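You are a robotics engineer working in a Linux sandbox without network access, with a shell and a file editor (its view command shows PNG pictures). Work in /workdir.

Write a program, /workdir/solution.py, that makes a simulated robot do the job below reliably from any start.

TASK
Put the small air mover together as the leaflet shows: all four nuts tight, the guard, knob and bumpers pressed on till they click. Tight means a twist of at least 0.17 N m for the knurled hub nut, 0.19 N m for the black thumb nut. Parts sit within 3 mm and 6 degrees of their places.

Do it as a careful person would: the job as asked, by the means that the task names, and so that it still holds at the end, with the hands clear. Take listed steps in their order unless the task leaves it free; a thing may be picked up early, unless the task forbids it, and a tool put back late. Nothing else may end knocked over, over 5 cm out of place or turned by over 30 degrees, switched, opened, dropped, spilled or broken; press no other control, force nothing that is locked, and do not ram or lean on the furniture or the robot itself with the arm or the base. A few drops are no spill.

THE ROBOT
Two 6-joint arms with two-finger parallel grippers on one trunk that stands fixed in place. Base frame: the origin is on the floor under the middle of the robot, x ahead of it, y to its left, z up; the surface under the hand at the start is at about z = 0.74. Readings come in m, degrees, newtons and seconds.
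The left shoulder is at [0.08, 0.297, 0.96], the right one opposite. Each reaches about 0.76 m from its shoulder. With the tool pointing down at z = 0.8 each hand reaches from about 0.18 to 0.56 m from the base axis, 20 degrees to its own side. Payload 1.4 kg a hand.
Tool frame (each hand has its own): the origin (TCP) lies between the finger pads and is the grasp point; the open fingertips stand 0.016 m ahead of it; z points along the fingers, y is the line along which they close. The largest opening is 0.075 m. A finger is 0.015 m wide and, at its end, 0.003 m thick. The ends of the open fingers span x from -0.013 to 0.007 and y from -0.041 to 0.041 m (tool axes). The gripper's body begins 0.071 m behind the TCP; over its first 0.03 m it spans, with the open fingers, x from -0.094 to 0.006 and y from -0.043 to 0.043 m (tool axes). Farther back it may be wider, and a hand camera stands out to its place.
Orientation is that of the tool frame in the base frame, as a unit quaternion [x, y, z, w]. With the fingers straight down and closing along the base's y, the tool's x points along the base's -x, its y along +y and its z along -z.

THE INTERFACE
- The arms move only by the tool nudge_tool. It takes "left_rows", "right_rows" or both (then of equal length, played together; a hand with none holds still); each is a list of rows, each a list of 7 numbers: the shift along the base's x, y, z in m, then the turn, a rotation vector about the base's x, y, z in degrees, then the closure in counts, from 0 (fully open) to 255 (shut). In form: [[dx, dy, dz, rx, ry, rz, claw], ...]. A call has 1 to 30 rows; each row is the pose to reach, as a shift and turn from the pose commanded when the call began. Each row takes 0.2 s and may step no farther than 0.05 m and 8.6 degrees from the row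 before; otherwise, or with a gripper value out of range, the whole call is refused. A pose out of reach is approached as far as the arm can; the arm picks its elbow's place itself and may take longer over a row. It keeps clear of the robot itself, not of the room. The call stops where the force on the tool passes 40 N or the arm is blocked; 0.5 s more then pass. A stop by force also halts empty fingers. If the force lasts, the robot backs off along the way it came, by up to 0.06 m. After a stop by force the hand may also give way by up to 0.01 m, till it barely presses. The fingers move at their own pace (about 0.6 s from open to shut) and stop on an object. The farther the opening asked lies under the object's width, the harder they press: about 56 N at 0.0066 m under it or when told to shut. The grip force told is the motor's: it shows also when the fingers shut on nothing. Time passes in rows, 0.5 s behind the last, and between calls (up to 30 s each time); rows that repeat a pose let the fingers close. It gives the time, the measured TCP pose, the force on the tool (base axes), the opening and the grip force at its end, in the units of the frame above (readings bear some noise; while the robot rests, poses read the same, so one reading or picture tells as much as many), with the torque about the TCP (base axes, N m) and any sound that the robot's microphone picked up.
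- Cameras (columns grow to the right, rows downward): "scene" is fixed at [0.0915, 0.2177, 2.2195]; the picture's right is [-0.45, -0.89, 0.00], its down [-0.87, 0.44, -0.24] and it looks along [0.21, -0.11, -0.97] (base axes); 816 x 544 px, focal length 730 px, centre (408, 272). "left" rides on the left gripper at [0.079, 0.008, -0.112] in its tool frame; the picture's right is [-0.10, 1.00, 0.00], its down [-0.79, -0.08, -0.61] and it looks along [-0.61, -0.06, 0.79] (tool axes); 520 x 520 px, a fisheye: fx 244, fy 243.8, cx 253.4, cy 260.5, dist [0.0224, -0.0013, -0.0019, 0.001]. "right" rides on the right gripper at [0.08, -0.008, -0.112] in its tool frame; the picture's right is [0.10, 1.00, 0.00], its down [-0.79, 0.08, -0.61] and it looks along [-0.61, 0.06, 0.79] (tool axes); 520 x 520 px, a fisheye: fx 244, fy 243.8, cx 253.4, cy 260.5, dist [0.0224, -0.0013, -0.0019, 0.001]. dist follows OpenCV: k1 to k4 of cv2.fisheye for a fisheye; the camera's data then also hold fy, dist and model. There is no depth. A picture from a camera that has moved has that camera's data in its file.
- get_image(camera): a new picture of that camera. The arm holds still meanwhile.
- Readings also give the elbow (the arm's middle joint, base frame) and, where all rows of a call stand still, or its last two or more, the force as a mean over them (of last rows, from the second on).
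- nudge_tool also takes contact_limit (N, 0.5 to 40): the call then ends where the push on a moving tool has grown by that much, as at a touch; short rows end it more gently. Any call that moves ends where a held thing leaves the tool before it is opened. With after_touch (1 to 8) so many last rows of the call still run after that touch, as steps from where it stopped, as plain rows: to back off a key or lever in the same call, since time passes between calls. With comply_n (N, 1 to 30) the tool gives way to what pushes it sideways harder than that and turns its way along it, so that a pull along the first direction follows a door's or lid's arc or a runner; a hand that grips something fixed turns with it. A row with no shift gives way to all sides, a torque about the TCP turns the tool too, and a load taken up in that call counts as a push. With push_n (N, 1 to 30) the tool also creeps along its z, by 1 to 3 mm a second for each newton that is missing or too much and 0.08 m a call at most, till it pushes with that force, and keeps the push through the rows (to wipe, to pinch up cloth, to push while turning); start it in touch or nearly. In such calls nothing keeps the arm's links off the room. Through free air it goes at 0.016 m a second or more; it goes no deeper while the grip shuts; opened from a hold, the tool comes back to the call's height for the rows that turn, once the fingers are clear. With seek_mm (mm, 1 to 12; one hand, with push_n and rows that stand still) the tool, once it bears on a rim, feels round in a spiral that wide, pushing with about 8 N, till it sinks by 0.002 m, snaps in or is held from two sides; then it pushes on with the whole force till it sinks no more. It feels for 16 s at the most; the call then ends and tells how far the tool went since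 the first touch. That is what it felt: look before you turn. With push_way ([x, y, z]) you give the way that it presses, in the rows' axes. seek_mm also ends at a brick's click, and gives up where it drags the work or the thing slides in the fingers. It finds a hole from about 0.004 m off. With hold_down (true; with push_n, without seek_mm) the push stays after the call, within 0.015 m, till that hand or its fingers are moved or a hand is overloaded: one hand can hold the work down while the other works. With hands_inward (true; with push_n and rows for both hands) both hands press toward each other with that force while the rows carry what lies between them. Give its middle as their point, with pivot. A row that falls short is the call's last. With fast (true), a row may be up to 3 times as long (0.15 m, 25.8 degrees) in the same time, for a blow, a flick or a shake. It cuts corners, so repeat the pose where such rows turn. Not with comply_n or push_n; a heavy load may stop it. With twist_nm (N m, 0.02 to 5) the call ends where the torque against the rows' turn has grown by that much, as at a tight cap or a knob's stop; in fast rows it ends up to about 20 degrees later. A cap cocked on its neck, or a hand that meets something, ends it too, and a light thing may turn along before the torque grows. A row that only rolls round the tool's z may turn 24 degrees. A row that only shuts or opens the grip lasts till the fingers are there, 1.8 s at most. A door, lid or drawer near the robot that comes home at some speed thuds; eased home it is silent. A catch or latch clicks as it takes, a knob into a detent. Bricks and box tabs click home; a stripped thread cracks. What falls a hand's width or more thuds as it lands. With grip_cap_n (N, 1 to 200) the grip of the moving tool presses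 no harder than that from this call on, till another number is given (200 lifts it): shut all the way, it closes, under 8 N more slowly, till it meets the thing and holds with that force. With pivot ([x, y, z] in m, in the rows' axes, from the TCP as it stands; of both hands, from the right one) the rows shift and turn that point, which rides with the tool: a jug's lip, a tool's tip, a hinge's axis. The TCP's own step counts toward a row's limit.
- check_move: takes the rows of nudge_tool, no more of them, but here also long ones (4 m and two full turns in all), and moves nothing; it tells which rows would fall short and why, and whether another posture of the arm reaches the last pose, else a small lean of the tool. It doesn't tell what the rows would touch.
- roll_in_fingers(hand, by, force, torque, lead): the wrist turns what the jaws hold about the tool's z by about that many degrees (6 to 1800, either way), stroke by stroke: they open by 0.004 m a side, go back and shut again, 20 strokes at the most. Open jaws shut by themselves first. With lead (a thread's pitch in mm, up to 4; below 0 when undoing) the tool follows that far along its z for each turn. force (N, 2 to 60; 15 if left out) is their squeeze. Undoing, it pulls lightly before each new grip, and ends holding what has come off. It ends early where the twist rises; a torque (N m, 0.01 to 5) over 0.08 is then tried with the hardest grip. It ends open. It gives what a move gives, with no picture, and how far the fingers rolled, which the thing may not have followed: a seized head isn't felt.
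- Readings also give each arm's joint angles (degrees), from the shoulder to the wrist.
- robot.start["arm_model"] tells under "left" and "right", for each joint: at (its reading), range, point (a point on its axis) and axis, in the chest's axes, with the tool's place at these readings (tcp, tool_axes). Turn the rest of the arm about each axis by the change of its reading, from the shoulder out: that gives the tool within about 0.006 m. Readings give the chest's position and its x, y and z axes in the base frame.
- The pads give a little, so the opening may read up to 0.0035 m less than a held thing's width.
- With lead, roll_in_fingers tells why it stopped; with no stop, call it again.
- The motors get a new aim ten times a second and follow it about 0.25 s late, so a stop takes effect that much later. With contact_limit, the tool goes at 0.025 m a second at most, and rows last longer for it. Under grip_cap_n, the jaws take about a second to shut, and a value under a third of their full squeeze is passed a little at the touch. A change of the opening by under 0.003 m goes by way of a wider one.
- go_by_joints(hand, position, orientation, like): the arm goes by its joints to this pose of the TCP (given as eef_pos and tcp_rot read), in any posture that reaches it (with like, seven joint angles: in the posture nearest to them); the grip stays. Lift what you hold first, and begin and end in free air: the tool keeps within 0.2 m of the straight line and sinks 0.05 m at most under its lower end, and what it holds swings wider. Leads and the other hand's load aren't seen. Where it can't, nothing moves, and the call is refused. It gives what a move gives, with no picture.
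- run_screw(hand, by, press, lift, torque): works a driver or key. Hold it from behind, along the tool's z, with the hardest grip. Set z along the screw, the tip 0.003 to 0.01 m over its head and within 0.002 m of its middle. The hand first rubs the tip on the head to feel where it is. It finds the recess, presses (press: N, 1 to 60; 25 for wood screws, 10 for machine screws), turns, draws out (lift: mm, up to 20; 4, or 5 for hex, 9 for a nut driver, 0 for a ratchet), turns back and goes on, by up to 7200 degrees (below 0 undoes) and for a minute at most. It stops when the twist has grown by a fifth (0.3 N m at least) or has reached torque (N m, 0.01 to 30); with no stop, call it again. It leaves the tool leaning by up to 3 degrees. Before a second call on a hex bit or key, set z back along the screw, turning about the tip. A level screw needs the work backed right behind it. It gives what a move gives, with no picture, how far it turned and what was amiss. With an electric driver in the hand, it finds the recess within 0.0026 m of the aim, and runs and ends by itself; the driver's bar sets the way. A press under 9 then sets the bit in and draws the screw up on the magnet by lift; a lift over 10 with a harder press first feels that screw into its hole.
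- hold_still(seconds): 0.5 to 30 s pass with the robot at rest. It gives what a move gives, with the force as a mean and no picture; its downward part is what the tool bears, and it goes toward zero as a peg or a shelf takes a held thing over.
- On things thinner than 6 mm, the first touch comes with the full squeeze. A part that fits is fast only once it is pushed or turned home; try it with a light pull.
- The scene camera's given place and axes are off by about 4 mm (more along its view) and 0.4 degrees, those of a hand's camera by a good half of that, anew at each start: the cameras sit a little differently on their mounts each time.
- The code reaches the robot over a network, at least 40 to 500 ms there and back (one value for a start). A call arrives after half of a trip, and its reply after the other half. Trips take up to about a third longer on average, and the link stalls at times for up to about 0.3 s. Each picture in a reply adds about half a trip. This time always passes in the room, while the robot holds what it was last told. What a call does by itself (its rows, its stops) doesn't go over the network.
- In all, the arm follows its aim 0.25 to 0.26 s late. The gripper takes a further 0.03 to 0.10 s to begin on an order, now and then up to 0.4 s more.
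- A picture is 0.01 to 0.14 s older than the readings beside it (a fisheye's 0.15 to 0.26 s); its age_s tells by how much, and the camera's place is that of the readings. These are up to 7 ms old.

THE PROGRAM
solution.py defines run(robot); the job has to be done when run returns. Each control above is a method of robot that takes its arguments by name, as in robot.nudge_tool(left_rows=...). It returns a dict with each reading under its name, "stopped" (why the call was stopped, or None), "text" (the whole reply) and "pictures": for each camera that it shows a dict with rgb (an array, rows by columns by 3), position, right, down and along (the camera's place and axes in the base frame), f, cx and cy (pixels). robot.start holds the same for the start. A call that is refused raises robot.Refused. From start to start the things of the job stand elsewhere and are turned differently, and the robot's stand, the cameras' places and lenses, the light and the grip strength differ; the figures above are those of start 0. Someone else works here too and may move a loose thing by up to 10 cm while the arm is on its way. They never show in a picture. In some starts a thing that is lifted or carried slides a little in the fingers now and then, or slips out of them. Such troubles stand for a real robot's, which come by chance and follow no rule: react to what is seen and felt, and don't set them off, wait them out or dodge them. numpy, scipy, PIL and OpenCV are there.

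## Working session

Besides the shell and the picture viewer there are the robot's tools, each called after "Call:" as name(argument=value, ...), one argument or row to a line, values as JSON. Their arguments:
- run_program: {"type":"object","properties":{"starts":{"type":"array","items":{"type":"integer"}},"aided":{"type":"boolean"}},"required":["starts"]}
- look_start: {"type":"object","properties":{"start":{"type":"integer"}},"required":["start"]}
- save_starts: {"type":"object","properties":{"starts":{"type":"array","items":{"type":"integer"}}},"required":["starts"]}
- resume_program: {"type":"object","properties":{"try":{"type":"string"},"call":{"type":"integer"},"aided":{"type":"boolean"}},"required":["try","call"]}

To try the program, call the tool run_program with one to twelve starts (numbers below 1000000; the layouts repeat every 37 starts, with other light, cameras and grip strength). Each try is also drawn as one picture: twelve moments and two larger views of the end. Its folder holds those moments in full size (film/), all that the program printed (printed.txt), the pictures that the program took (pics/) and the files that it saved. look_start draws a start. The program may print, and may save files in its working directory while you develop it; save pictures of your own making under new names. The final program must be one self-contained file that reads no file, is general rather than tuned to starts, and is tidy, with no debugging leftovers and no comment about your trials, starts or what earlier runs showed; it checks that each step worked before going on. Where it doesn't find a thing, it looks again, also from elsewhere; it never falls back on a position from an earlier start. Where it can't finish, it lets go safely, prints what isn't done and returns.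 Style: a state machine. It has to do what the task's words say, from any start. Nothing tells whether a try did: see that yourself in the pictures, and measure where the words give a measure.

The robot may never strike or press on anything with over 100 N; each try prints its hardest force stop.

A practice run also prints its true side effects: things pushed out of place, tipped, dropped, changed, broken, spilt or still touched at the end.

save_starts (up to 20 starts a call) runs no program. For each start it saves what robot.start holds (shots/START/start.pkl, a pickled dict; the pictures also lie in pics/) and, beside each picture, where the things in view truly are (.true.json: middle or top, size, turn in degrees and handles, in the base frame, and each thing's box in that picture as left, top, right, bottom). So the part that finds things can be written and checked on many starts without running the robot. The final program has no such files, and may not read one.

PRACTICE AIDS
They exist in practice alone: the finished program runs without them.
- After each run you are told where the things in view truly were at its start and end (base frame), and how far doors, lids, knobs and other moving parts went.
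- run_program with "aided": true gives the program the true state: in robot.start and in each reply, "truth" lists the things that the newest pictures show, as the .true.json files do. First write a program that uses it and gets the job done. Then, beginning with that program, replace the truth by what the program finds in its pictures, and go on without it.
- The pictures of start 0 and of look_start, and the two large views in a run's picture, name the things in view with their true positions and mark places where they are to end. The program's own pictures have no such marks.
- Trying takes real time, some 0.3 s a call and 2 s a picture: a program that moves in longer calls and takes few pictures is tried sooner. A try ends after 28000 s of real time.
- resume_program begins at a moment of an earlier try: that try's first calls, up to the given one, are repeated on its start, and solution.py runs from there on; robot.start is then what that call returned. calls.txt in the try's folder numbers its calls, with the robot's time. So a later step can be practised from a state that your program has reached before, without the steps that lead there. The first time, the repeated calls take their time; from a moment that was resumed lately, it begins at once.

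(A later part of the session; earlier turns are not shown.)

Call:
run_program(
  starts=[112,113,116,117,119,120,121,124,125,127,129,130],
  aided=true,
)

```text
start 112: the program ran to its end; ended at 1342 s after 760 calls; force stops 0; side effects: none; picture: runs/025_start112/film.png
truly, at the start (base frame, m): lower fan shell middle [0.385, -0.078, 0.792], turned -89.0 degrees; rubber motor mount middle [0.308, 0.101, 0.747], turned -76.0 degrees; rubber motor mount middle [0.271, 0.29, 0.747], turned -141.0 degrees; rubber motor mount middle [0.353, 0.097, 0.747], turned -170.0 degrees; fan motor middle [0.307, -0.321, 0.771], turned -140.0 degrees; white impeller middle [0.521, -0.322, 0.754], turned -103.0 degrees; green capacitor middle [0.352, -0.43, 0.763], turned 79.0 degrees; snout grille middle [0.535, -0.435, 0.784], turned -90.0 degrees; upper fan shell middle [0.476, 0.237, 0.771], turned -90.0 degrees; knurled hub nut middle [0.403, -0.288, 0.747], turned -176.0 degrees; inlet guard middle [0.392, -0.547, 0.753], turned -70.0 degrees; yellow speed knob middle [0.541, 0.059, 0.749], turned -60.0 degrees; black thumb nut middle [0.3, 0.181, 0.748], turned -179.0 degrees; black thumb nut middle [0.593, 0.074, 0.748], turned 66.0 degrees; black thumb nut middle [0.437, 0.084, 0.748], turned -37.0 degrees; rubber bumper middle [0.243, 0.154, 0.749], turned -41.0 degrees
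truly, at the end (base frame, m): lower fan shell middle [0.385, -0.077, 0.792], turned -87.0 degrees; fan motor middle [0.418, -0.053, 0.792], turned -88.0 degrees; white impeller middle [0.408, -0.053, 0.803], turned -77.0 degrees; green capacitor middle [0.293, -0.08, 0.779], turned 117.0 degrees; snout grille middle [0.467, -0.176, 0.786], turned -87.0 degrees; upper fan shell middle [0.4, -0.077, 0.815], turned -87.0 degrees; knurled hub nut middle [0.408, -0.053, 0.819], turned 153.0 degrees; inlet guard middle [0.408, -0.054, 0.853], turned 8.0 degrees; yellow speed knob middle [0.295, -0.128, 0.783], turned -88.0 degrees; black thumb nut middle [0.31, -0.023, 0.839], turned 134.0 degrees; black thumb nut middle [0.404, -0.155, 0.839], turned -12.0 degrees; rubber bumper middle [0.392, 0.017, 0.841], turned -53.0 degrees; rubber bumper middle [0.354, -0.103, 0.841], turned 100.0 degrees; rubber bumper middle [0.478, -0.075, 0.841], turned 154.0 degrees
The air mover is assembled.
@ 759-760 t1337+5 cpu0 guard FINISH 
END calls 760 real 2925 cpu 222

start 113: the program ran to its end; ended at 1693 s after 823 calls; force stops 0; side effects: none; picture: runs/025_start113/film.png
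truly, at the start (base frame, m): lower fan shell middle [0.574, -0.033, 0.792], turned 177.0 degrees; rubber motor mount middle [0.379, 0.4, 0.747], turned 134.0 degrees; rubber motor mount middle [0.481, 0.368, 0.747], turned 123.0 degrees; rubber motor mount middle [0.436, 0.113, 0.747], turned -180.0 degrees; fan motor middle [0.409, -0.299, 0.771], turned 176.0 degrees; white impeller middle [0.581, -0.266, 0.754], turned -17.0 degrees; green capacitor middle [0.567, -0.475, 0.763], turned 1.0 degrees; snout grille middle [0.635, -0.435, 0.784], turned -90.0 degrees; upper fan shell middle [0.582, 0.222, 0.771], turned -92.0 degrees; knurled hub nut middle [0.337, -0.09, 0.747], turned -179.0 degrees; inlet guard middle [0.467, -0.457, 0.753], turned -179.0 degrees; yellow speed knob middle [0.392, 0.205, 0.749], turned 92.0 degrees; black thumb nut middle [0.414, -0.087, 0.748], turned -70.0 degrees; black thumb nut middle [0.425, 0.282, 0.748], turned 129.0 degrees; black thumb nut middle [0.39, 0.045, 0.748], turned 64.0 degrees; rubber bumper middle [0.435, 0.409, 0.749], turned -52.0 degrees
truly, at the end (base frame, m): lower fan shell middle [0.435, -0.038, 0.792], turned -63.0 degrees; fan motor middle [0.445, -0.018, 0.792], turned 176.0 degrees; white impeller middle [0.446, -0.008, 0.803], turned 20.0 degrees; green capacitor middle [0.352, -0.079, 0.779], turned 48.0 degrees; snout grille middle [0.551, -0.096, 0.786], turned -63.0 degrees; upper fan shell middle [0.449, -0.031, 0.815], turned -63.0 degrees; knurled hub nut middle [0.446, -0.008, 0.819], turned -180.0 degrees; yellow speed knob middle [0.374, -0.122, 0.783], turned -63.0 degrees; black thumb nut middle [0.484, -0.102, 0.839], turned -147.0 degrees; black thumb nut middle [0.345,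 -0.019, 0.839], turned 23.0 degrees; rubber bumper middle [0.418, -0.074, 0.841], turned -170.0 degrees; rubber bumper middle [0.403, 0.052, 0.841], turned -149.0 degrees; rubber bumper middle [0.519, 0.002, 0.841], turned -86.0 degrees
The air mover is assembled.
@ 822-823 t1687+6 cpu0 guard FINISH 
END calls 823 real 3350 cpu 270

start 116: the program ran to its end; ended at 1504 s after 711 calls; force stops 0; side effects: none; picture: runs/025_start116/film.png
truly, at the start (base frame, m): lower fan shell middle [0.401, -0.023, 0.792], turned -90.0 degrees; rubber motor mount middle [0.467, 0.482, 0.747], turned -13.0 degrees; rubber motor mount middle [0.315, 0.123, 0.747], turned 64.0 degrees; rubber motor mount middle [0.357, 0.467, 0.747], turned -64.0 degrees; fan motor middle [0.327, -0.222, 0.771], turned -52.0 degrees; white impeller middle [0.537, -0.223, 0.754], turned -85.0 degrees; green capacitor middle [0.402, -0.501, 0.763], turned -47.0 degrees; snout grille middle [0.535, -0.385, 0.784], turned -90.0 degrees; upper fan shell middle [0.476, 0.287, 0.771], turned -90.0 degrees; knurled hub nut middle [0.253, -0.125, 0.747], turned -106.0 degrees; inlet guard middle [0.41, -0.401, 0.753], turned -95.0 degrees; yellow speed knob middle [0.304, 0.333, 0.749], turned -45.0 degrees; black thumb nut middle [0.416, 0.136, 0.748], turned 155.0 degrees; black thumb nut middle [0.588, 0.011, 0.748], turned 70.0 degrees; black thumb nut middle [0.582, 0.133, 0.748], turned -5.0 degrees; rubber bumper middle [0.383, 0.531, 0.749], turned 103.0 degrees
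truly, at the end (base frame, m): lower fan shell middle [0.401, -0.022, 0.792], turned -90.0 degrees; fan motor middle [0.42, 0.01, 0.792], turned 29.0 degrees; white impeller middle [0.425, 0.0, 0.803], turned -70.0 degrees; green capacitor middle [0.309, -0.022, 0.779], turned -12.0 degrees; snout grille middle [0.479, -0.125, 0.786], turned -89.0 degrees; upper fan shell middle [0.416, -0.023, 0.815], turned -90.0 degrees; knurled hub nut middle [0.425, 0.0, 0.819], turned -128.0 degrees; inlet guard middle [0.424, 0.0, 0.853], turned -35.0 degrees; yellow speed knob middle [0.309, -0.07, 0.783], turned -89.0 degrees; black thumb nut middle [0.329, 0.035, 0.839], turned 31.0 degrees; black thumb nut middle [0.416, -0.101, 0.839], turned 62.0 degrees; black thumb nut middle [0.503, 0.066, 0.839], turned -69.0 degrees; rubber bumper middle [0.368, -0.047, 0.841], turned -53.0 degrees; rubber bumper middle [0.412, 0.072, 0.841], turned -91.0 degrees; rubber bumper middle [0.493, -0.025, 0.841], turned 74.0 degrees
The air mover is assembled.
@ 710-711 t1498+6 cpu0 guard FINISH 
END calls 711 real 3141 cpu 225

start 117: the program ran to its end; ended at 1350 s after 728 calls; force stops 0; side effects: none; picture: runs/025_start117/film.png
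truly, at the start (base frame, m): lower fan shell middle [0.544, -0.032, 0.792], turned -93.0 degrees; rubber motor mount middle [0.526, 0.438, 0.747], turned -19.0 degrees; rubber motor mount middle [0.65, 0.466, 0.747], turned 143.0 degrees; rubber motor mount middle [0.465, 0.512, 0.747], turned -80.0 degrees; fan motor middle [0.484, -0.245, 0.771], turned 8.0 degrees; white impeller middle [0.645, -0.254, 0.754], turned -110.0 degrees; green capacitor middle [0.401, -0.387, 0.763], turned -18.0 degrees; snout grille middle [0.685, -0.385, 0.784], turned -90.0 degrees; upper fan shell middle [0.62, 0.28, 0.771], turned -86.0 degrees; knurled hub nut middle [0.462, -0.362, 0.747], turned -149.0 degrees; inlet guard middle [0.562, -0.486, 0.753], turned 81.0 degrees; yellow speed knob middle [0.388, 0.067, 0.749], turned 54.0 degrees; black thumb nut middle [0.41, 0.41, 0.748], turned -56.0 degrees; black thumb nut middle [0.598, 0.124, 0.748], turned 30.0 degrees; black thumb nut middle [0.44, 0.137, 0.748], turned -113.0 degrees; rubber bumper middle [0.395, 0.281, 0.749], turned -163.0 degrees
truly, at the end (base frame, m): lower fan shell middle [0.475, -0.069, 0.792], turned -50.0 degrees; fan motor middle [0.469, -0.033, 0.792], turned 69.0 degrees; white impeller middle [0.479, -0.036, 0.803], turned -114.0 degrees; green capacitor middle [0.405, -0.128, 0.779], turned 33.0 degrees; upper fan shell middle [0.487, -0.06, 0.815], turned -50.0 degrees; knurled hub nut middle [0.479, -0.036, 0.819], turned -164.0 degrees; inlet guard middle [0.48, -0.037, 0.853], turned 136.0 degrees; yellow speed knob middle [0.435, -0.165, 0.783], turned -49.0 degrees; black thumb nut middle [0.383, -0.071, 0.839], turned -172.0 degrees; black thumb nut middle [0.538, -0.12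, 0.839], turned -17.0 degrees; black thumb nut middle [0.497, 0.064, 0.839], turned 174.0 degrees; rubber bumper middle [0.548, -0.012, 0.841], turned -158.0 degrees; rubber bumper middle [0.467, -0.109, 0.841], turned -166.0 degrees; rubber bumper middle [0.424, 0.01, 0.841], turned -120.0 degrees
The air mover is assembled.
@ 727-728 t1345+6 cpu0 guard FINISH 
END calls 728 real 2943 cpu 229

start 119: the program ran to its end; ended at 1571 s after 902 calls; force stops 0; side effects: none; picture: runs/025_start119/film.png
truly, at the start (base frame, m): lower fan shell middle [0.501, -0.123, 0.792], turned -90.0 degrees; rubber motor mount middle [0.566, 0.165, 0.747], turned -114.0 degrees; rubber motor mount middle [0.406, 0.204, 0.747], turned 12.0 degrees; rubber motor mount middle [0.411, 0.38, 0.747], turned -118.0 degrees; fan motor middle [0.465, -0.353, 0.771], turned -50.0 degrees; white impeller middle [0.632, -0.328, 0.754], turned 92.0 degrees; green capacitor middle [0.754, -0.434, 0.763], turned 176.0 degrees; snout grille middle [0.635, -0.485, 0.784], turned -90.0 degrees; upper fan shell middle [0.647, 0.327, 0.771], turned 91.0 degrees; knurled hub nut middle [0.349, -0.275, 0.747], turned 154.0 degrees; inlet guard middle [0.492, -0.515, 0.753], turned 51.0 degrees; yellow speed knob middle [0.346, -0.098, 0.749], turned 12.0 degrees; black thumb nut middle [0.502, 0.234, 0.748], turned 136.0 degrees; black thumb nut middle [0.675, 0.155, 0.748], turned 171.0 degrees; black thumb nut middle [0.581, 0.035, 0.748], turned -132.0 degrees; rubber bumper middle [0.381, 0.027, 0.749], turned -48.0 degrees
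truly, at the end (base frame, m): lower fan shell middle [0.434, -0.032, 0.792], turned -46.0 degrees; fan motor middle [0.443, 0.008, 0.792], turned -46.0 degrees; white impeller middle [0.436, 0.0, 0.803], turned 155.0 degrees; green capacitor middle [0.368, -0.096, 0.779], turned -124.0 degrees; upper fan shell middle [0.445, -0.023, 0.815], turned -46.0 degrees; knurled hub nut middle [0.436, 0.0, 0.819], turned -144.0 degrees; inlet guard middle [0.436, 0.0, 0.853], turned 119.0 degrees; yellow speed knob middle [0.401, -0.13, 0.783], turned -46.0 degrees; black thumb nut middle [0.446, 0.102, 0.839], turned -41.0 degrees; black thumb nut middle [0.343, -0.041, 0.839], turned 120.0 degrees; black thumb nut middle [0.5, -0.079, 0.839], turned -142.0 degrees; rubber bumper middle [0.428, -0.073, 0.841], turned -104.0 degrees; rubber bumper middle [0.502, 0.029, 0.841], turned 141.0 degrees; rubber bumper middle [0.377, 0.043, 0.841], turned 53.0 degrees
The air mover is assembled.
@ 901-902 t1566+6 cpu0 guard FINISH 
END calls 902 real 3319 cpu 289

start 120: the program ran to its end; ended at 1514 s after 708 calls; force stops 0; side effects: none; picture: runs/025_start120/film.png
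truly, at the start (base frame, m): lower fan shell middle [0.478, -0.022, 0.792], turned -90.0 degrees; rubber motor mount middle [0.344, 0.374, 0.747], turned -18.0 degrees; rubber motor mount middle [0.416, 0.131, 0.747], turned 55.0 degrees; rubber motor mount middle [0.36, 0.53, 0.747], turned 110.0 degrees; fan motor middle [0.47, -0.215, 0.771], turned 104.0 degrees; white impeller middle [0.648, -0.257, 0.754], turned -82.0 degrees; green capacitor middle [0.577, -0.425, 0.763], turned 43.0 degrees; snout grille middle [0.635, -0.385, 0.784], turned -90.0 degrees; upper fan shell middle [0.643, 0.343, 0.771], turned -86.0 degrees; knurled hub nut middle [0.528, -0.325, 0.747], turned 96.0 degrees; inlet guard middle [0.419, -0.459, 0.753], turned -122.0 degrees; yellow speed knob middle [0.707, 0.117, 0.749], turned -86.0 degrees; black thumb nut middle [0.46, 0.556, 0.748], turned -139.0 degrees; black thumb nut middle [0.535, 0.164, 0.748], turned -64.0 degrees; black thumb nut middle [0.63, 0.072, 0.748], turned -12.0 degrees; rubber bumper middle [0.389, 0.179, 0.749], turned 78.0 degrees
truly, at the end (base frame, m): lower fan shell middle [0.435, -0.025, 0.792], turned -60.0 degrees; fan motor middle [0.445, -0.004, 0.792], turned 179.0 degrees; white impeller middle [0.445, 0.006, 0.803], turned -37.0 degrees; green capacitor middle [0.355, -0.071, 0.779], turned 109.0 degrees; snout grille middle [0.554, -0.076, 0.786], turned -60.0 degrees; upper fan shell middle [0.448, -0.018, 0.815], turned -60.0 degrees; knurled hub nut middle [0.445, 0.006, 0.819], turned 86.0 degrees; inlet guard middle [0.445, 0.006, 0.853], turned -58.0 degrees; yellow speed knob middle [0.379, -0.112, 0.783], turned -60.0 degrees; black thumb nut middle [0.344, -0.011, 0.839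], turned 115.0 degrees; black thumb nut middle [0.488, -0.086, 0.839], turned -76.0 degrees; rubber bumper middle [0.516, 0.018, 0.841], turned 88.0 degrees; rubber bumper middle [0.398, 0.062, 0.841], turned -167.0 degrees; rubber bumper middle [0.42, -0.063, 0.841], turned 80.0 degrees
The air mover is assembled.
@ 707-708 t1508+6 cpu0 guard FINISH 
END calls 708 real 3178 cpu 227

start 121: the program ran to its end; ended at 1757 s after 1019 calls; force stops 0; side effects: none; picture: runs/025_start121/film.png
truly, at the start (base frame, m): lower fan shell middle [0.645, -0.118, 0.792], turned 178.0 degrees; rubber motor mount middle [0.461, 0.35, 0.747], turned -100.0 degrees; rubber motor mount middle [0.655, 0.366, 0.747], turned 138.0 degrees; rubber motor mount middle [0.44, 0.061, 0.747], turned 72.0 degrees; fan motor middle [0.487, -0.318, 0.771], turned 86.0 degrees; white impeller middle [0.631, -0.351, 0.754], turned -179.0 degrees; green capacitor middle [0.519, -0.424, 0.763], turned -64.0 degrees; snout grille middle [0.685, -0.435, 0.784], turned -90.0 degrees; upper fan shell middle [0.673, 0.21, 0.771], turned -173.0 degrees; knurled hub nut middle [0.48, -0.103, 0.747], turned 96.0 degrees; inlet guard middle [0.476, -0.563, 0.753], turned -80.0 degrees; yellow speed knob middle [0.582, 0.052, 0.749], turned -175.0 degrees; black thumb nut middle [0.467, 0.267, 0.748], turned -176.0 degrees; black thumb nut middle [0.397, -0.1, 0.748], turned -125.0 degrees; black thumb nut middle [0.441, 0.447, 0.748], turned -133.0 degrees; rubber bumper middle [0.502, 0.446, 0.749], turned 50.0 degrees
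truly, at the end (base frame, m): lower fan shell middle [0.484, -0.1, 0.792], turned -170.0 degrees; white impeller middle [0.509, -0.12, 0.803], turned -164.0 degrees; green capacitor middle [0.468, -0.01, 0.779], turned 31.0 degrees; snout grille middle [0.396, -0.195, 0.786], turned 10.0 degrees; upper fan shell middle [0.486, -0.115, 0.815], turned -170.0 degrees; knurled hub nut middle [0.509, -0.12, 0.819], turned -113.0 degrees; inlet guard middle [0.51, -0.12, 0.853], turned -23.0 degrees; yellow speed knob middle [0.42, -0.018, 0.783], turned -170.0 degrees; black thumb nut middle [0.589, -0.184, 0.839], turned 101.0 degrees; black thumb nut middle [0.408, -0.129, 0.839], turned -150.0 degrees; black thumb nut middle [0.527, -0.019, 0.839], turned 61.0 degrees; rubber bumper middle [0.454, -0.073, 0.841], turned -21.0 degrees; rubber bumper middle [0.578, -0.094, 0.841], turned -40.0 degrees; rubber bumper middle [0.498, -0.192, 0.841], turned -149.0 degrees
The air mover is assembled.
@ 1018-1019 t1752+5 cpu0 guard FINISH 
END calls 1019 real 3757 cpu 280

start 124: the program ran to its end; ended at 1424 s after 769 calls; force stops 0; side effects: none; picture: runs/025_start124/film.png
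truly, at the start (base frame, m): lower fan shell middle [0.482, -0.138, 0.792], turned -89.0 degrees; rubber motor mount middle [0.438, 0.041, 0.747], turned 60.0 degrees; rubber motor mount middle [0.383, 0.295, 0.747], turned 87.0 degrees; fan motor middle [0.409, -0.335, 0.771], turned -20.0 degrees; white impeller middle [0.639, -0.37, 0.754], turned -81.0 degrees; green capacitor middle [0.565, -0.56, 0.763], turned 161.0 degrees; snout grille middle [0.635, -0.485, 0.784], turned -90.0 degrees; upper fan shell middle [0.576, 0.187, 0.771], turned -90.0 degrees; knurled hub nut middle [0.4, -0.446, 0.747], turned -121.0 degrees; inlet guard middle [0.495, -0.472, 0.753], turned -90.0 degrees; yellow speed knob middle [0.422, 0.172, 0.749], turned -66.0 degrees; black thumb nut middle [0.434, 0.234, 0.748], turned 99.0 degrees; black thumb nut middle [0.41, 0.349, 0.748], turned 56.0 degrees; black thumb nut middle [0.669, -0.033, 0.748], turned 6.0 degrees; rubber bumper middle [0.381, 0.04, 0.749], turned -69.0 degrees; rubber bumper middle [0.542, 0.044, 0.749], turned -60.0 degrees
truly, at the end (base frame, m): lower fan shell middle [0.453, -0.154, 0.792], turned -31.0 degrees; white impeller middle [0.446, -0.121, 0.803], turned -55.0 degrees; green capacitor middle [0.405, -0.232, 0.779], turned -155.0 degrees; upper fan shell middle [0.46, -0.14, 0.815], turned -31.0 degrees; knurled hub nut middle [0.446, -0.121, 0.819], turned 176.0 degrees; inlet guard middle [0.446, -0.121, 0.853], turned -41.0 degrees; yellow speed knob middle [0.446, -0.257, 0.783], turned -32.0 degrees; black thumb nut middle [0.43, -0.021, 0.839], turned 52.0 degrees; black thumb nut middle [0.366, -0.185, 0.839], turned -45.0 degrees; black thumb nut middle [0.528, -0.182, 0.839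], turned -62.0 degrees; rubber bumper middle [0.503, -0.076, 0.841], turned -82.0 degrees; rubber bumper middle [0.378, -0.094, 0.841], turned -61.0 degrees; rubber bumper middle [0.457, -0.193, 0.841], turned 105.0 degrees
The air mover is assembled.
@ 767-768 t1418+5 cpu0 guard FINISH 
END calls 768 real 3168 cpu 251

start 125: the program ran to its end; ended at 1606 s after 750 calls; force stops 0; side effects: none; picture: runs/025_start125/film.png
truly, at the start (base frame, m): lower fan shell middle [0.442, -0.11, 0.792], turned -90.0 degrees; rubber motor mount middle [0.435, 0.14, 0.747], turned 144.0 degrees; rubber motor mount middle [0.676, -0.042, 0.747], turned 154.0 degrees; rubber motor mount middle [0.3, 0.385, 0.747], turned -143.0 degrees; fan motor middle [0.371, -0.315, 0.771], turned 118.0 degrees; white impeller middle [0.651, -0.306, 0.754], turned -174.0 degrees; green capacitor middle [0.324, -0.408, 0.763], turned 155.0 degrees; snout grille middle [0.585, -0.485, 0.784], turned -90.0 degrees; upper fan shell middle [0.677, 0.263, 0.771], turned -163.0 degrees; knurled hub nut middle [0.461, -0.263, 0.747], turned -164.0 degrees; inlet guard middle [0.468, -0.571, 0.753], turned -170.0 degrees; yellow speed knob middle [0.338, 0.202, 0.749], turned 106.0 degrees; black thumb nut middle [0.295, -0.202, 0.748], turned 175.0 degrees; black thumb nut middle [0.616, -0.105, 0.748], turned -103.0 degrees; black thumb nut middle [0.351, 0.064, 0.748], turned 86.0 degrees; rubber bumper middle [0.317, 0.292, 0.749], turned -117.0 degrees
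truly, at the end (base frame, m): lower fan shell middle [0.39, -0.043, 0.792], turned -61.0 degrees; fan motor middle [0.4, -0.021, 0.792], turned 179.0 degrees; white impeller middle [0.4, -0.011, 0.803], turned -124.0 degrees; green capacitor middle [0.309, -0.088, 0.779], turned -141.0 degrees; snout grille middle [0.508, -0.094, 0.786], turned -61.0 degrees; upper fan shell middle [0.403, -0.036, 0.815], turned -60.0 degrees; knurled hub nut middle [0.4, -0.011, 0.819], turned 168.0 degrees; inlet guard middle [0.4, -0.012, 0.853], turned -96.0 degrees; yellow speed knob middle [0.333, -0.129, 0.783], turned -61.0 degrees; black thumb nut middle [0.299, -0.028, 0.839], turned 144.0 degrees; black thumb nut middle [0.442, -0.104, 0.839], turned -173.0 degrees; rubber bumper middle [0.354, 0.044, 0.841], turned -152.0 degrees; rubber bumper middle [0.374, -0.081, 0.841], turned -177.0 degrees; rubber bumper middle [0.472, 0.0, 0.841], turned 19.0 degrees
The air mover is assembled.
@ 749-750 t1600+6 cpu0 guard FINISH 
END calls 750 real 3160 cpu 255

start 127: the program ran to its end; ended at 1560 s after 786 calls; force stops 0; side effects: none; picture: runs/025_start127/film.png
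truly, at the start (base frame, m): lower fan shell middle [0.518, -0.012, 0.792], turned 4.0 degrees; rubber motor mount middle [0.294, 0.093, 0.747], turned 179.0 degrees; rubber motor mount middle [0.48, 0.23, 0.747], turned -129.0 degrees; rubber motor mount middle [0.435, 0.372, 0.747], turned -110.0 degrees; fan motor middle [0.377, -0.292, 0.771], turned 118.0 degrees; white impeller middle [0.566, -0.233, 0.754], turned -71.0 degrees; green capacitor middle [0.68, -0.39, 0.763], turned -130.0 degrees; snout grille middle [0.585, -0.385, 0.784], turned -90.0 degrees; upper fan shell middle [0.661, 0.4, 0.771], turned 132.0 degrees; knurled hub nut middle [0.329, -0.189, 0.747], turned -87.0 degrees; inlet guard middle [0.469, -0.439, 0.753], turned -18.0 degrees; yellow speed knob middle [0.538, 0.151, 0.749], turned 119.0 degrees; black thumb nut middle [0.37, 0.259, 0.748], turned -173.0 degrees; black thumb nut middle [0.315, -0.063, 0.748], turned -115.0 degrees; black thumb nut middle [0.357, 0.14, 0.748], turned -3.0 degrees; rubber bumper middle [0.419, 0.144, 0.749], turned -90.0 degrees
truly, at the end (base frame, m): lower fan shell middle [0.395, -0.034, 0.792], turned -56.0 degrees; fan motor middle [0.403, -0.012, 0.792], turned -177.0 degrees; white impeller middle [0.402, -0.002, 0.803], turned -24.0 degrees; green capacitor middle [0.318, -0.084, 0.779], turned -51.0 degrees; snout grille middle [0.518, -0.076, 0.786], turned -56.0 degrees; upper fan shell middle [0.409, -0.025, 0.815], turned -56.0 degrees; knurled hub nut middle [0.403, -0.001, 0.819], turned -143.0 degrees; inlet guard middle [0.404, -0.002, 0.853], turned 42.0 degrees; yellow speed knob middle [0.345, -0.124, 0.783], turned -58.0 degrees; black thumb nut middle [0.304, -0.026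, 0.839], turned 147.0 degrees; black thumb nut middle [0.452, -0.091, 0.839], turned -157.0 degrees; black thumb nut middle [0.431, 0.097, 0.839], turned 174.0 degrees; rubber bumper middle [0.474, 0.016, 0.841], turned -142.0 degrees; rubber bumper middle [0.383, -0.072, 0.841], turned 105.0 degrees; rubber bumper middle [0.353, 0.051, 0.841], turned 106.0 degrees
The air mover is assembled.
@ 785-786 t1553+6 cpu0 guard FINISH 
END calls 786 real 3128 cpu 252

start 129: the program ran to its end; ended at 1652 s after 827 calls; force stops 0; side effects: none; picture: runs/025_start129/film.png
truly, at the start (base frame, m): lower fan shell middle [0.555, -0.122, 0.792], turned -89.0 degrees; rubber motor mount middle [0.468, 0.057, 0.747], turned -171.0 degrees; rubber motor mount middle [0.553, 0.328, 0.747], turned 163.0 degrees; rubber motor mount middle [0.424, 0.071, 0.747], turned -161.0 degrees; fan motor middle [0.441, -0.306, 0.771], turned -75.0 degrees; white impeller middle [0.627, -0.335, 0.754], turned -95.0 degrees; green capacitor middle [0.587, -0.491, 0.763], turned -105.0 degrees; snout grille middle [0.685, -0.485, 0.784], turned -90.0 degrees; upper fan shell middle [0.667, 0.158, 0.771], turned -101.0 degrees; knurled hub nut middle [0.524, -0.419, 0.747], turned -62.0 degrees; inlet guard middle [0.48, -0.562, 0.753], turned 87.0 degrees; yellow speed knob middle [0.491, 0.365, 0.749], turned 40.0 degrees; black thumb nut middle [0.472, 0.266, 0.748], turned 180.0 degrees; black thumb nut middle [0.396, 0.013, 0.748], turned 157.0 degrees; black thumb nut middle [0.379, -0.093, 0.748], turned 147.0 degrees; rubber bumper middle [0.381, 0.243, 0.749], turned -74.0 degrees
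truly, at the end (base frame, m): lower fan shell middle [0.462, -0.126, 0.792], turned -44.0 degrees; white impeller middle [0.462, -0.093, 0.803], turned -81.0 degrees; green capacitor middle [0.397, -0.191, 0.779], turned -43.0 degrees; upper fan shell middle [0.473, -0.115, 0.815], turned -44.0 degrees; inlet guard middle [0.462, -0.093, 0.853], turned 145.0 degrees; yellow speed knob middle [0.432, -0.225, 0.783], turned -43.0 degrees; black thumb nut middle [0.469, 0.009, 0.839], turned 69.0 degrees; black thumb nut middle [0.529, -0.17, 0.839], turned 168.0 degrees; black thumb nut middle [0.371, -0.138, 0.839], turned 121.0 degrees; rubber bumper middle [0.458, -0.166, 0.841], turned -63.0 degrees; rubber bumper middle [0.402, -0.053, 0.841], turned 19.0 degrees; rubber bumper middle [0.528, -0.061, 0.841], turned -7.0 degrees
The air mover is assembled.
@ 826-827 t1647+6 cpu0 guard FINISH 
END calls 827 real 3569 cpu 344

start 130: the program ran to its end; ended at 1507 s after 843 calls; force stops 0; side effects: none; picture: runs/025_start130/film.png
truly, at the start (base frame, m): lower fan shell middle [0.593, 0.077, 0.792], turned -10.0 degrees; rubber motor mount middle [0.447, 0.513, 0.747], turned -33.0 degrees; rubber motor mount middle [0.46, 0.369, 0.747], turned -139.0 degrees; fan motor middle [0.517, -0.178, 0.771], turned 96.0 degrees; white impeller middle [0.672, -0.16, 0.754], turned 100.0 degrees; green capacitor middle [0.537, -0.458, 0.763], turned -79.0 degrees; snout grille middle [0.685, -0.335, 0.784], turned -90.0 degrees; upper fan shell middle [0.641, 0.352, 0.771], turned -93.0 degrees; knurled hub nut middle [0.422, -0.245, 0.747], turned 84.0 degrees; inlet guard middle [0.511, -0.345, 0.753], turned -102.0 degrees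; yellow speed knob middle [0.396, 0.425, 0.749], turned 134.0 degrees; black thumb nut middle [0.412, 0.337, 0.748], turned -46.0 degrees; black thumb nut middle [0.491, 0.457, 0.748], turned -107.0 degrees; black thumb nut middle [0.43, 0.077, 0.748], turned -179.0 degrees; rubber bumper middle [0.589, 0.558, 0.749], turned -27.0 degrees; rubber bumper middle [0.438, 0.262, 0.749], turned -20.0 degrees
truly, at the end (base frame, m): lower fan shell middle [0.487, 0.147, 0.792], turned -47.0 degrees; white impeller middle [0.489, 0.18, 0.803], turned 164.0 degrees; green capacitor middle [0.42, 0.084, 0.779], turned -15.0 degrees; snout grille middle [0.614, 0.126, 0.786], turned -47.0 degrees; upper fan shell middle [0.497, 0.158, 0.815], turned -46.0 degrees; knurled hub nut middle [0.489, 0.18, 0.819], turned 101.0 degrees; inlet guard middle [0.488, 0.181, 0.853], turned -38.0 degrees; yellow speed knob middle [0.453, 0.049, 0.783], turned -45.0 degrees; black thumb nut middle [0.5, 0.281, 0.839], turned -85.0 degrees; black thumb nut middle [0.395, 0.139, 0.839], turned 160.0 degrees; black thumb nut middle [0.552, 0.1, 0.839], turned 121.0 degrees; rubber bumper middle [0.48, 0.108, 0.841], turned -138.0 degrees; rubber bumper middle [0.555, 0.21, 0.841], turned -58.0 degrees; rubber bumper middle [0.43, 0.224, 0.841], turned 109.0 degrees
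The air mover is assembled.
@ 842-843 t1502+5 cpu0 guard FINISH 
END calls 843 real 3235 cpu 257
```

```bash
cd /workdir/runs; for d in 025_start*; do echo "== $d"; grep -v '^ *#\|^@' $d/out.txt | grep -v 'END\|assembled' | cut -c1-150; grep 'SKIP\|RIGHTING' $d/out.txt | cut -c1-200; grep -c 'SEARCH' $d/out.txt; grep 'SCREW' $d/out.txt | sed 's/.*cpu[0-9]* //; s/TRUE.*tilt/tilt/' | tr '\n' ';' | cut -c1-330; echo; grep -i 'crack\|thud' $d/out.txt | cut -c1-60,200-400 | head -3; done
```

```text
== 025_start112
mount, insert: the part does not go home on its seat
0
hub nut SCREW turned 2385 z -7.3 m0.79 tilt 0;nut SCREW turned 2335 z -6.1 m0.64 tilt 0;nut SCREW turned 2403 z -5.6 m0.77 tilt 0;nut SCREW turned 2225 z -6.6 m0.72 tilt 0;

== 025_start113
0
hub nut SCREW turned 2316 z -7.7 m0.78 tilt 0;nut SCREW turned 2204 z -6.2 m0.66 tilt 0;nut SCREW turned 2178 z -6.4 m0.77 tilt 0;nut SCREW turned 2424 z -6.2 m0.71 tilt 0;

== 025_start116
0
hub nut SCREW turned 2286 z -7.3 m0.80 tilt 0;nut SCREW turned 2283 z -6.5 m0.65 tilt 0;nut SCREW turned 2290 z -6.4 m0.83 tilt 0;nut SCREW turned 2299 z -6.2 m0.65 tilt 0;

== 025_start117
0
hub nut SCREW turned 2393 z -7.0 m0.83 tilt 0;nut SCREW turned 2293 z -6.2 m0.77 tilt 0;nut SCREW turned 2229 z -5.9 m0.85 tilt 0;nut SCREW turned 2272 z -5.8 m0.65 tilt 0;

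== 025_start119
hub nut, insert: the part does not go home on its seat
0
hub nut SCREW turned 2223 z -7.2 m0.73 tilt 0;nut SCREW turned 2404 z -6.6 m0.69 tilt 0;nut SCREW turned 2544 z -6.6 m0.75 tilt 0;nut SCREW turned 2176 z -5.9 m0.80 tilt 0;

== 025_start120
0
hub nut SCREW turned 2269 z -7.4 m0.82 tilt 0;nut SCREW turned 2239 z -5.6 m0.66 tilt 0;nut SCREW turned 2199 z -6.6 m0.76 tilt 0;nut SCREW turned 2259 z -5.9 m0.69 tilt 0;

== 025_start121
mount, insert: the part does not go home on its seat
grille, insert: the part does not go home on its seat
grille, insert: the part does not go home on its seat
0
hub nut SCREW turned 2439 z -7.1 m0.80 tilt 0;nut SCREW turned 2230 z -6.2 m0.63 tilt 0;nut SCREW turned 2658 z -6.0 m0.83 tilt 0;nut SCREW turned 2466 z -6.0 m0.82 tilt 0;

== 025_start124
mount, align: the part does not come in line with its seat
hub nut, screw: row 1 steps farther than a row can; nothing moved
2
hub nut SCREW BAD turned 2455 z -7.0 m0.65 tilt 0;hub nut SCREW turned 2757 z -7.5 m0.71 tilt 0;nut SCREW turned 2268 z -6.1 m0.70 tilt 0;nut SCREW turned 2217 z -5.7 m0.78 tilt 0;nut SCREW turned 2272 z -5.4 m0.67 tilt 0;

== 025_start125
0
hub nut SCREW turned 2258 z -7.4 m0.82 tilt 0;nut SCREW turned 2260 z -6.2 m0.64 tilt 0;nut SCREW turned 2314 z -6.2 m0.79 tilt 0;nut SCREW turned 2299 z -6.1 m0.81 tilt 0;

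== 025_start127
capacitor, carry: the right arm was stopped on its way
capacitor, grasp: the part is not between the fingers
@ 308-308 t610+0 cpu0 capacitor CHOOSE capacitor r135 RIGHTING lean 1 tilts 45 45 -> lean 90 cost 15.4 from [ 0.69 -0.36] to [ 0.4  -0.33] dyaw 34
@ 322-322 t634+0 cpu1 capacitor CHOOSE capacitor r60 RIGHTING lean 1 tilts -30 60 -> lean 0 cost 1.6 from [ 0.4  -0.33] to [ 0.49 -0.25] dyaw 0
@ 331-331 t650+0 cpu1 capacitor CHOOSE capacitor r70 RIGHTING lean 1 tilts -20 63 -> lean 7 cost 5.1 from [ 0.4  -0.33] to [ 0.49 -0.25] dyaw 1
2
hub nut SCREW turned 2328 z -7.4 m0.73 tilt 0;nut SCREW turned 2242 z -5.8 m0.73 tilt 0;nut SCREW turned 2257 z -6.0 m0.76 tilt 0;nut SCREW turned 2294 z -6.2 m0.76 tilt 0;

== 025_start129
1
hub nut SCREW turned 2154 z -7.0 m0.81 tilt 0;nut SCREW turned 2305 z -6.2 m0.69 tilt 0;nut SCREW turned 2364 z -5.9 m0.76 tilt 0;nut SCREW turned 2220 z -6.1 m0.42 tilt 0;

== 025_start130
1
hub nut SCREW turned 2323 z -7.0 m0.79 tilt 0;nut SCREW turned 2498 z -6.2 m0.81 tilt 0;nut SCREW turned 2193 z -6.3 m0.77 tilt 0;nut SCREW turned 2347 z -5.7 m0.80 tilt 0;
```

```bash
cd /workdir/dev; cat s.sh c.sh; cd ../runs; for s in 112 121 124; do echo "== $s"; grep '^@\|^[a-z]' 025_start$s/out.txt | grep -n 'mount' | sed 's/ cpu[0-9]* mount//; s/ t[0-9]*+[0-9]*//' | grep -v 'REACH\|GRASP\|CARRY *$\|CHOOSE *$' | cut -c1-170 | head -48; done
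```

```text
#!/bin/bash
# usage: s.sh run start [grep-out pattern]
grep -v '^  #' /workdir/runs/$1_start$2/out.txt | grep -v -E "${3:-REACH $|CARRY $|CHOOSE $|RECOVER $}" | sed -E 's/ +/ /g; s/\[ /[/g; s/ cpu[0-4] / /; s/^@ //; s/([0-9]\.[0-9])[0-9]+( |\])/\1\2/g' | cut -c1-170
#!/bin/bash
# usage: c.sh run start from to
awk -v a=$3 -v b=$4 '/^  #/{n=substr($1,2)+0} n>=a && n<=b' /workdir/runs/$1_start$2/out.txt | sed -E "s/ +/ /g; s/\[ /[/g; s/([0-9]\.[0-9])[0-9]+( |\])/\1\2/g; s/'//g; s/grip_cap_n/cap/; s/fast: True/fast/; s/\.0 / /g" | cut -c1-${5:-165}
== 112
1:@ 0-23 SURVEY unseen [] bounds [ 0.22 -0.6   0.61  0.36]
3:@ 23-23 ARRANGE 
4:@ 23-23 CHOOSE mount r10 cost 3.3 from [0.35 0.1 ] to seat dyaw -89
8:@ 31-34 ALIGN miss [ 1.43 -0.17 29.06] skew [0.26 0.  ] m0.75/29
9:@ 34-37 INSERT miss [-1.23 -1.68 27.49] skew [0.37 0.  ] m0.75/29
10:@ 37-40 ALIGN miss [ 1.76 -0.91 30.36] skew [0.03 0.  ] m0.75/28
11:@ 40-43 INSERT miss [ 3.79  0.93 29.24] skew [0.41 0.  ] m0.75/28
12:@ 43-48 ALIGN miss [-0.31 -0.53 30.44] skew [0.26 0.  ] m0.74/30
13:@ 48-51 INSERT miss [-1.89 -1.24 29.03] skew [0.87 0.  ] m0.74/30
14:@ 51-54 ALIGN miss [ 0.58  0.5  27.94] skew [0.03 0.  ] m0.74/30
15:mount, insert: the part does not go home on its seat
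16:@ 54-55 INSERT BAD miss [-0.13 -0.42 19.1 ] skew [0.13 0.  ] m0.74/30
17:@ 55-57 RECOVER 
19:@ 58-61 ALIGN miss [-2.41  2.94 29.16] skew [0.26 0.  ] m0.84/27
20:@ 61-65 INSERT miss [-0.79  1.92 -2.86] skew [0.62 0.  ] m0.81/9
21:@ 65-69 RELEASE miss [-0.31  1.22  0.  ] skew [0.05 0.  ] m0.83/40 TRUE [-0.34 42.11  7.  ] yaw -5 tilt 0
22:@ 69-69 CHOOSE mount l10 cost 3.1 from [0.31 0.11] to seat dyaw -89
26:@ 78-81 ALIGN miss [ 0.64  0.81 31.07] skew [0.21 0.  ] m0.81/30
27:@ 81-84 INSERT miss [-1.6  -1.45 26.43] skew [0.73 0.  ] m0.81/30
28:@ 84-91 ALIGN miss [ 1.03 -2.56 29.51] skew [0.49 0.  ] m0.78/32
29:@ 91-95 INSERT miss [ 1.01 -0.26 -1.23] skew [0.12 0.  ] m0.64/25
30:@ 95-99 RELEASE miss [ 0.62 -0.03  0.  ] skew [0.05 0.  ] m0.81/43 TRUE [-36.44 -20.27   7.  ] yaw 9 tilt 0
31:@ 99-99 CHOOSE mount l20 cost 4.3 from [0.27 0.3 ] to seat dyaw -89
35:@ 107-110 ALIGN miss [ 1.22 -0.48 30.95] skew [0.34 0.  ] m0.74/31
36:@ 110-114 INSERT miss [-0.11  0.36 -1.21] skew [0.1 0. ] m0.56/24
37:@ 114-118 RELEASE miss [-0.16  0.38  0.  ] skew [0.04 0.  ] m0.83/43 TRUE [ 36.55 -21.54   7.  ] yaw -60 tilt 0
== 121
1:@ 0-21 SURVEY unseen [] bounds [ 0.38 -0.62  0.79  0.46]
3:@ 21-21 ARRANGE hub nut r10 cost 4.9 from [ 0.48 -0.1 ] to [ 0.42 -0.38] dyaw 0
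7:@ 28-30 ALIGN miss [0.48 0.37 6.17] skew [0.1 0. ] m0.83/33
8:@ 30-31 INSERT miss [-0.99 -0.26 -0.69] skew [0.1 0. ] m0.83/33
9:@ 31-35 RELEASE miss [-0.99 -0.16  0.01] skew [0. 0.] m0.76/40 TRUE [240.43 239.47   0.  ] yaw -133 tilt 0
11:@ 35-35 ARRANGE nut r0 cost 4.6 from [ 0.39 -0.1 ] to [ 0.42 -0.45] dyaw 0
15:@ 42-44 ALIGN miss [0.67 0.22 6.66] skew [0.28 0.  ] m0.84/28
16:@ 44-45 INSERT miss [-0.31  0.68 -1.12] skew [0.22 0.  ] m0.84/28
17:@ 45-49 RELEASE miss [-0.47  0.89 -0.  ] skew [0. 0.] m0.86/49 TRUE [237.02 308.39   0.  ] yaw -3 tilt 0
19:@ 49-49 ARRANGE lower r30 cost 2.3 from [ 0.67 -0.14] to [ 0.51 -0.12] dyaw 15
22:@ 54-60 DRAG off [ 3.18 -1.67] -2 seen True m0.74
24:@ 60-60 ARRANGE 
25:@ 60-60 CHOOSE mount r20 cost 3.8 from [0.44 0.06] to seat dyaw -170
29:@ 67-70 ALIGN miss [ 1.25  0.28 32.73] skew [0.25 0.  ] m0.79/29
30:@ 70-74 INSERT miss [-0.27  0.5  -1.08] skew [0.25 0.  ] m0.70/22
31:@ 74-78 RELEASE miss [-0.24  0.44  0.  ] skew [0.07 0.  ] m0.82/43 TRUE [-0.56 40.69  7.  ] yaw -147 tilt 0
32:@ 78-78 CHOOSE mount l0 cost 8.3 from [0.46 0.35] to [0.42 0.08] dyaw 0
36:@ 86-88 ALIGN miss [0.96 0.73 6.23] skew [0.27 0.  ] m0.74/30
37:@ 88-89 INSERT miss [ 1.36  0.46 -1.86] skew [0.13 0.  ] m0.74/30
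38:@ 89-93 RELEASE miss [ 0.85  0.7  -0.  ] skew [0. 0.] m0.84/50 TRUE [  55.89 -215.      0.  ] yaw 20 tilt 0
39:@ 93-93 CHOOSE mount r20 cost 3.9 from [0.42 0.08] to seat dyaw -120
43:@ 101-104 ALIGN miss [ 1.37 -0.36 30.03] skew [0.34 0.  ] m0.80/30
44:@ 104-108 INSERT miss [ 0.03  0.1  -1.32] skew [0.17 0.  ] m0.75/24
45:@ 108-112 RELEASE miss [-0.01 -0.1   0.  ] skew [0.15 0.  ] m0.84/43 TRUE [-36.99 -21.93   7.  ] yaw -10 tilt 0
46:@ 112-112 CHOOSE mount l30 cost 6.7 from [0.66 0.37] to seat dyaw -170
50:@ 121-124 ALIGN miss [ 0.09 -0.42 30.39] skew [0.21 0.  ] m0.83/31
51:@ 124-127 INSERT miss [ 0.05 -2.4  27.14] skew [1.03 0.  ] m0.83/31
52:@ 127-134 ALIGN miss [ 1.06 -2.85 31.43] skew [0.38 0.  ] m0.83/31
53:@ 134-137 INSERT miss [ 3.58 -3.24 28.79] skew [0.64 0.  ] m0.83/31
54:@ 137-142 ALIGN miss [-0.65  1.47 28.95] skew [0.2 0. ] m0.83/30
55:@ 142-145 INSERT miss [ 0.   -0.28 29.08] skew [0.63 0.  ] m0.83/30
56:@ 145-154 ALIGN miss [-0.24 -0.11 29.22] skew [0.22 0.  ] m0.84/29
57:mount, insert: the part does not go home on its seat
58:@ 154-155 INSERT BAD miss [ 0.87 -0.33 20.55] skew [0.14 0.  ] m0.84/29
59:@ 155-157 RECOVER 
62:@ 158-160 ALIGN miss [ 1.64 -0.55  5.53] skew [0.07 0.  ] m0.83/30
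63:@ 160-161 INSERT miss [-0.29  0.58 -0.52] skew [0.05 0.  ] m0.83/30
64:@ 161-165 RELEASE miss [0.22 0.3  0.  ] skew [0. 0.] m0.86/51 TRUE [  63.13 -179.72    0.  ] yaw -98 tilt 0
65:@ 165-165 CHOOSE mount r10 cost 3.7 from [0.42 0.05] to seat dyaw -124
69:@ 173-176 ALIGN miss [ 2.59  3.15 31.68] skew [0.38 0.  ] m0.80/29
70:@ 176-179 INSERT miss [-0.53  0.73 27.15] skew [0.83 0.  ] m0.80/29
71:@ 179-184 ALIGN miss [-0.79 -1.22 30.47] skew [0.38 0.  ] m0.82/30
72:@ 184-187 INSERT miss [-3.48 -3.12 27.6 ] skew [0.71 0.  ] m0.82/30
73:@ 187-192 ALIGN miss [ 1.34  0.79 30.95] skew [0.36 0.  ] m0.82/30
74:@ 192-196 INSERT miss [ 0.73  1.37 -3.2 ] skew [0.07 0.  ] m0.76/13
75:@ 196-200 RELEASE miss [0.67 0.67 0.  ] skew [0.24 0.  ] m0.81/42 TRUE [ 35.19 -21.46   7.  ] yaw -94 tilt 0
== 124
1:@ 0-20 SURVEY unseen [] bounds [ 0.35 -0.58  0.7   0.36]
3:@ 20-20 ARRANGE lower r20 cost 1.2 from [ 0.5  -0.12] to [ 0.44 -0.12] dyaw 60
6:@ 25-31 DRAG off [ 1.35 -4.08] -2 seen True m0.78
8:@ 31-31 ARRANGE 
9:@ 31-31 CHOOSE mount r20 cost 4.0 from [0.44 0.03] to seat dyaw -31
13:@ 39-42 ALIGN miss [ 0.53  1.37 30.68] skew [0.03 0.  ] m0.83/27
14:@ 42-46 INSERT miss [ 0.68  0.18 -1.16] skew [0.4 0. ] m0.78/21
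15:@ 46-50 RELEASE miss [0.61 0.24 0.  ] skew [0.12 0.  ] m0.83/44 TRUE [-0.18 42.57  7.  ] yaw 46 tilt 0
16:@ 50-50 CHOOSE mount l20 cost 3.9 from [0.38 0.29] to seat dyaw -31
20:@ 58-61 ALIGN miss [ 0.56 -0.56 30.42] skew [0.31 0.  ] m0.82/27
21:@ 61-65 INSERT miss [ 0.34 -1.02 -2.24] skew [0.27 0.  ] m0.62/21
22:@ 65-69 RELEASE miss [-0.03 -0.79 -0.  ] skew [0.14 0.  ] m0.83/41 TRUE [-37.01 -20.39   7.  ] yaw 76 tilt 0
23:@ 69-69 CHOOSE mount l30 cost 8.1 from [0.62 0.35] to seat dyaw -31
27:mount, align: the part does not come in line with its seat
28:@ 76-87 ALIGN BAD miss [-1.96  2.76 25.08] skew [0.62 0.  ] m0.75/33
29:@ 87-89 RECOVER 
31:@ 90-93 ALIGN miss [-0.5   0.55 31.28] skew [0.51 0.  ] m0.78/33
32:@ 93-97 INSERT miss [ 0.04 -0.45 -0.75] skew [0.24 0.  ] m0.68/27
33:@ 97-101 RELEASE miss [ 0.05 -0.49  0.  ] skew [0.14 0.  ] m0.80/45 TRUE [ 37.08 -21.38   7.  ] yaw -128 tilt 0
```

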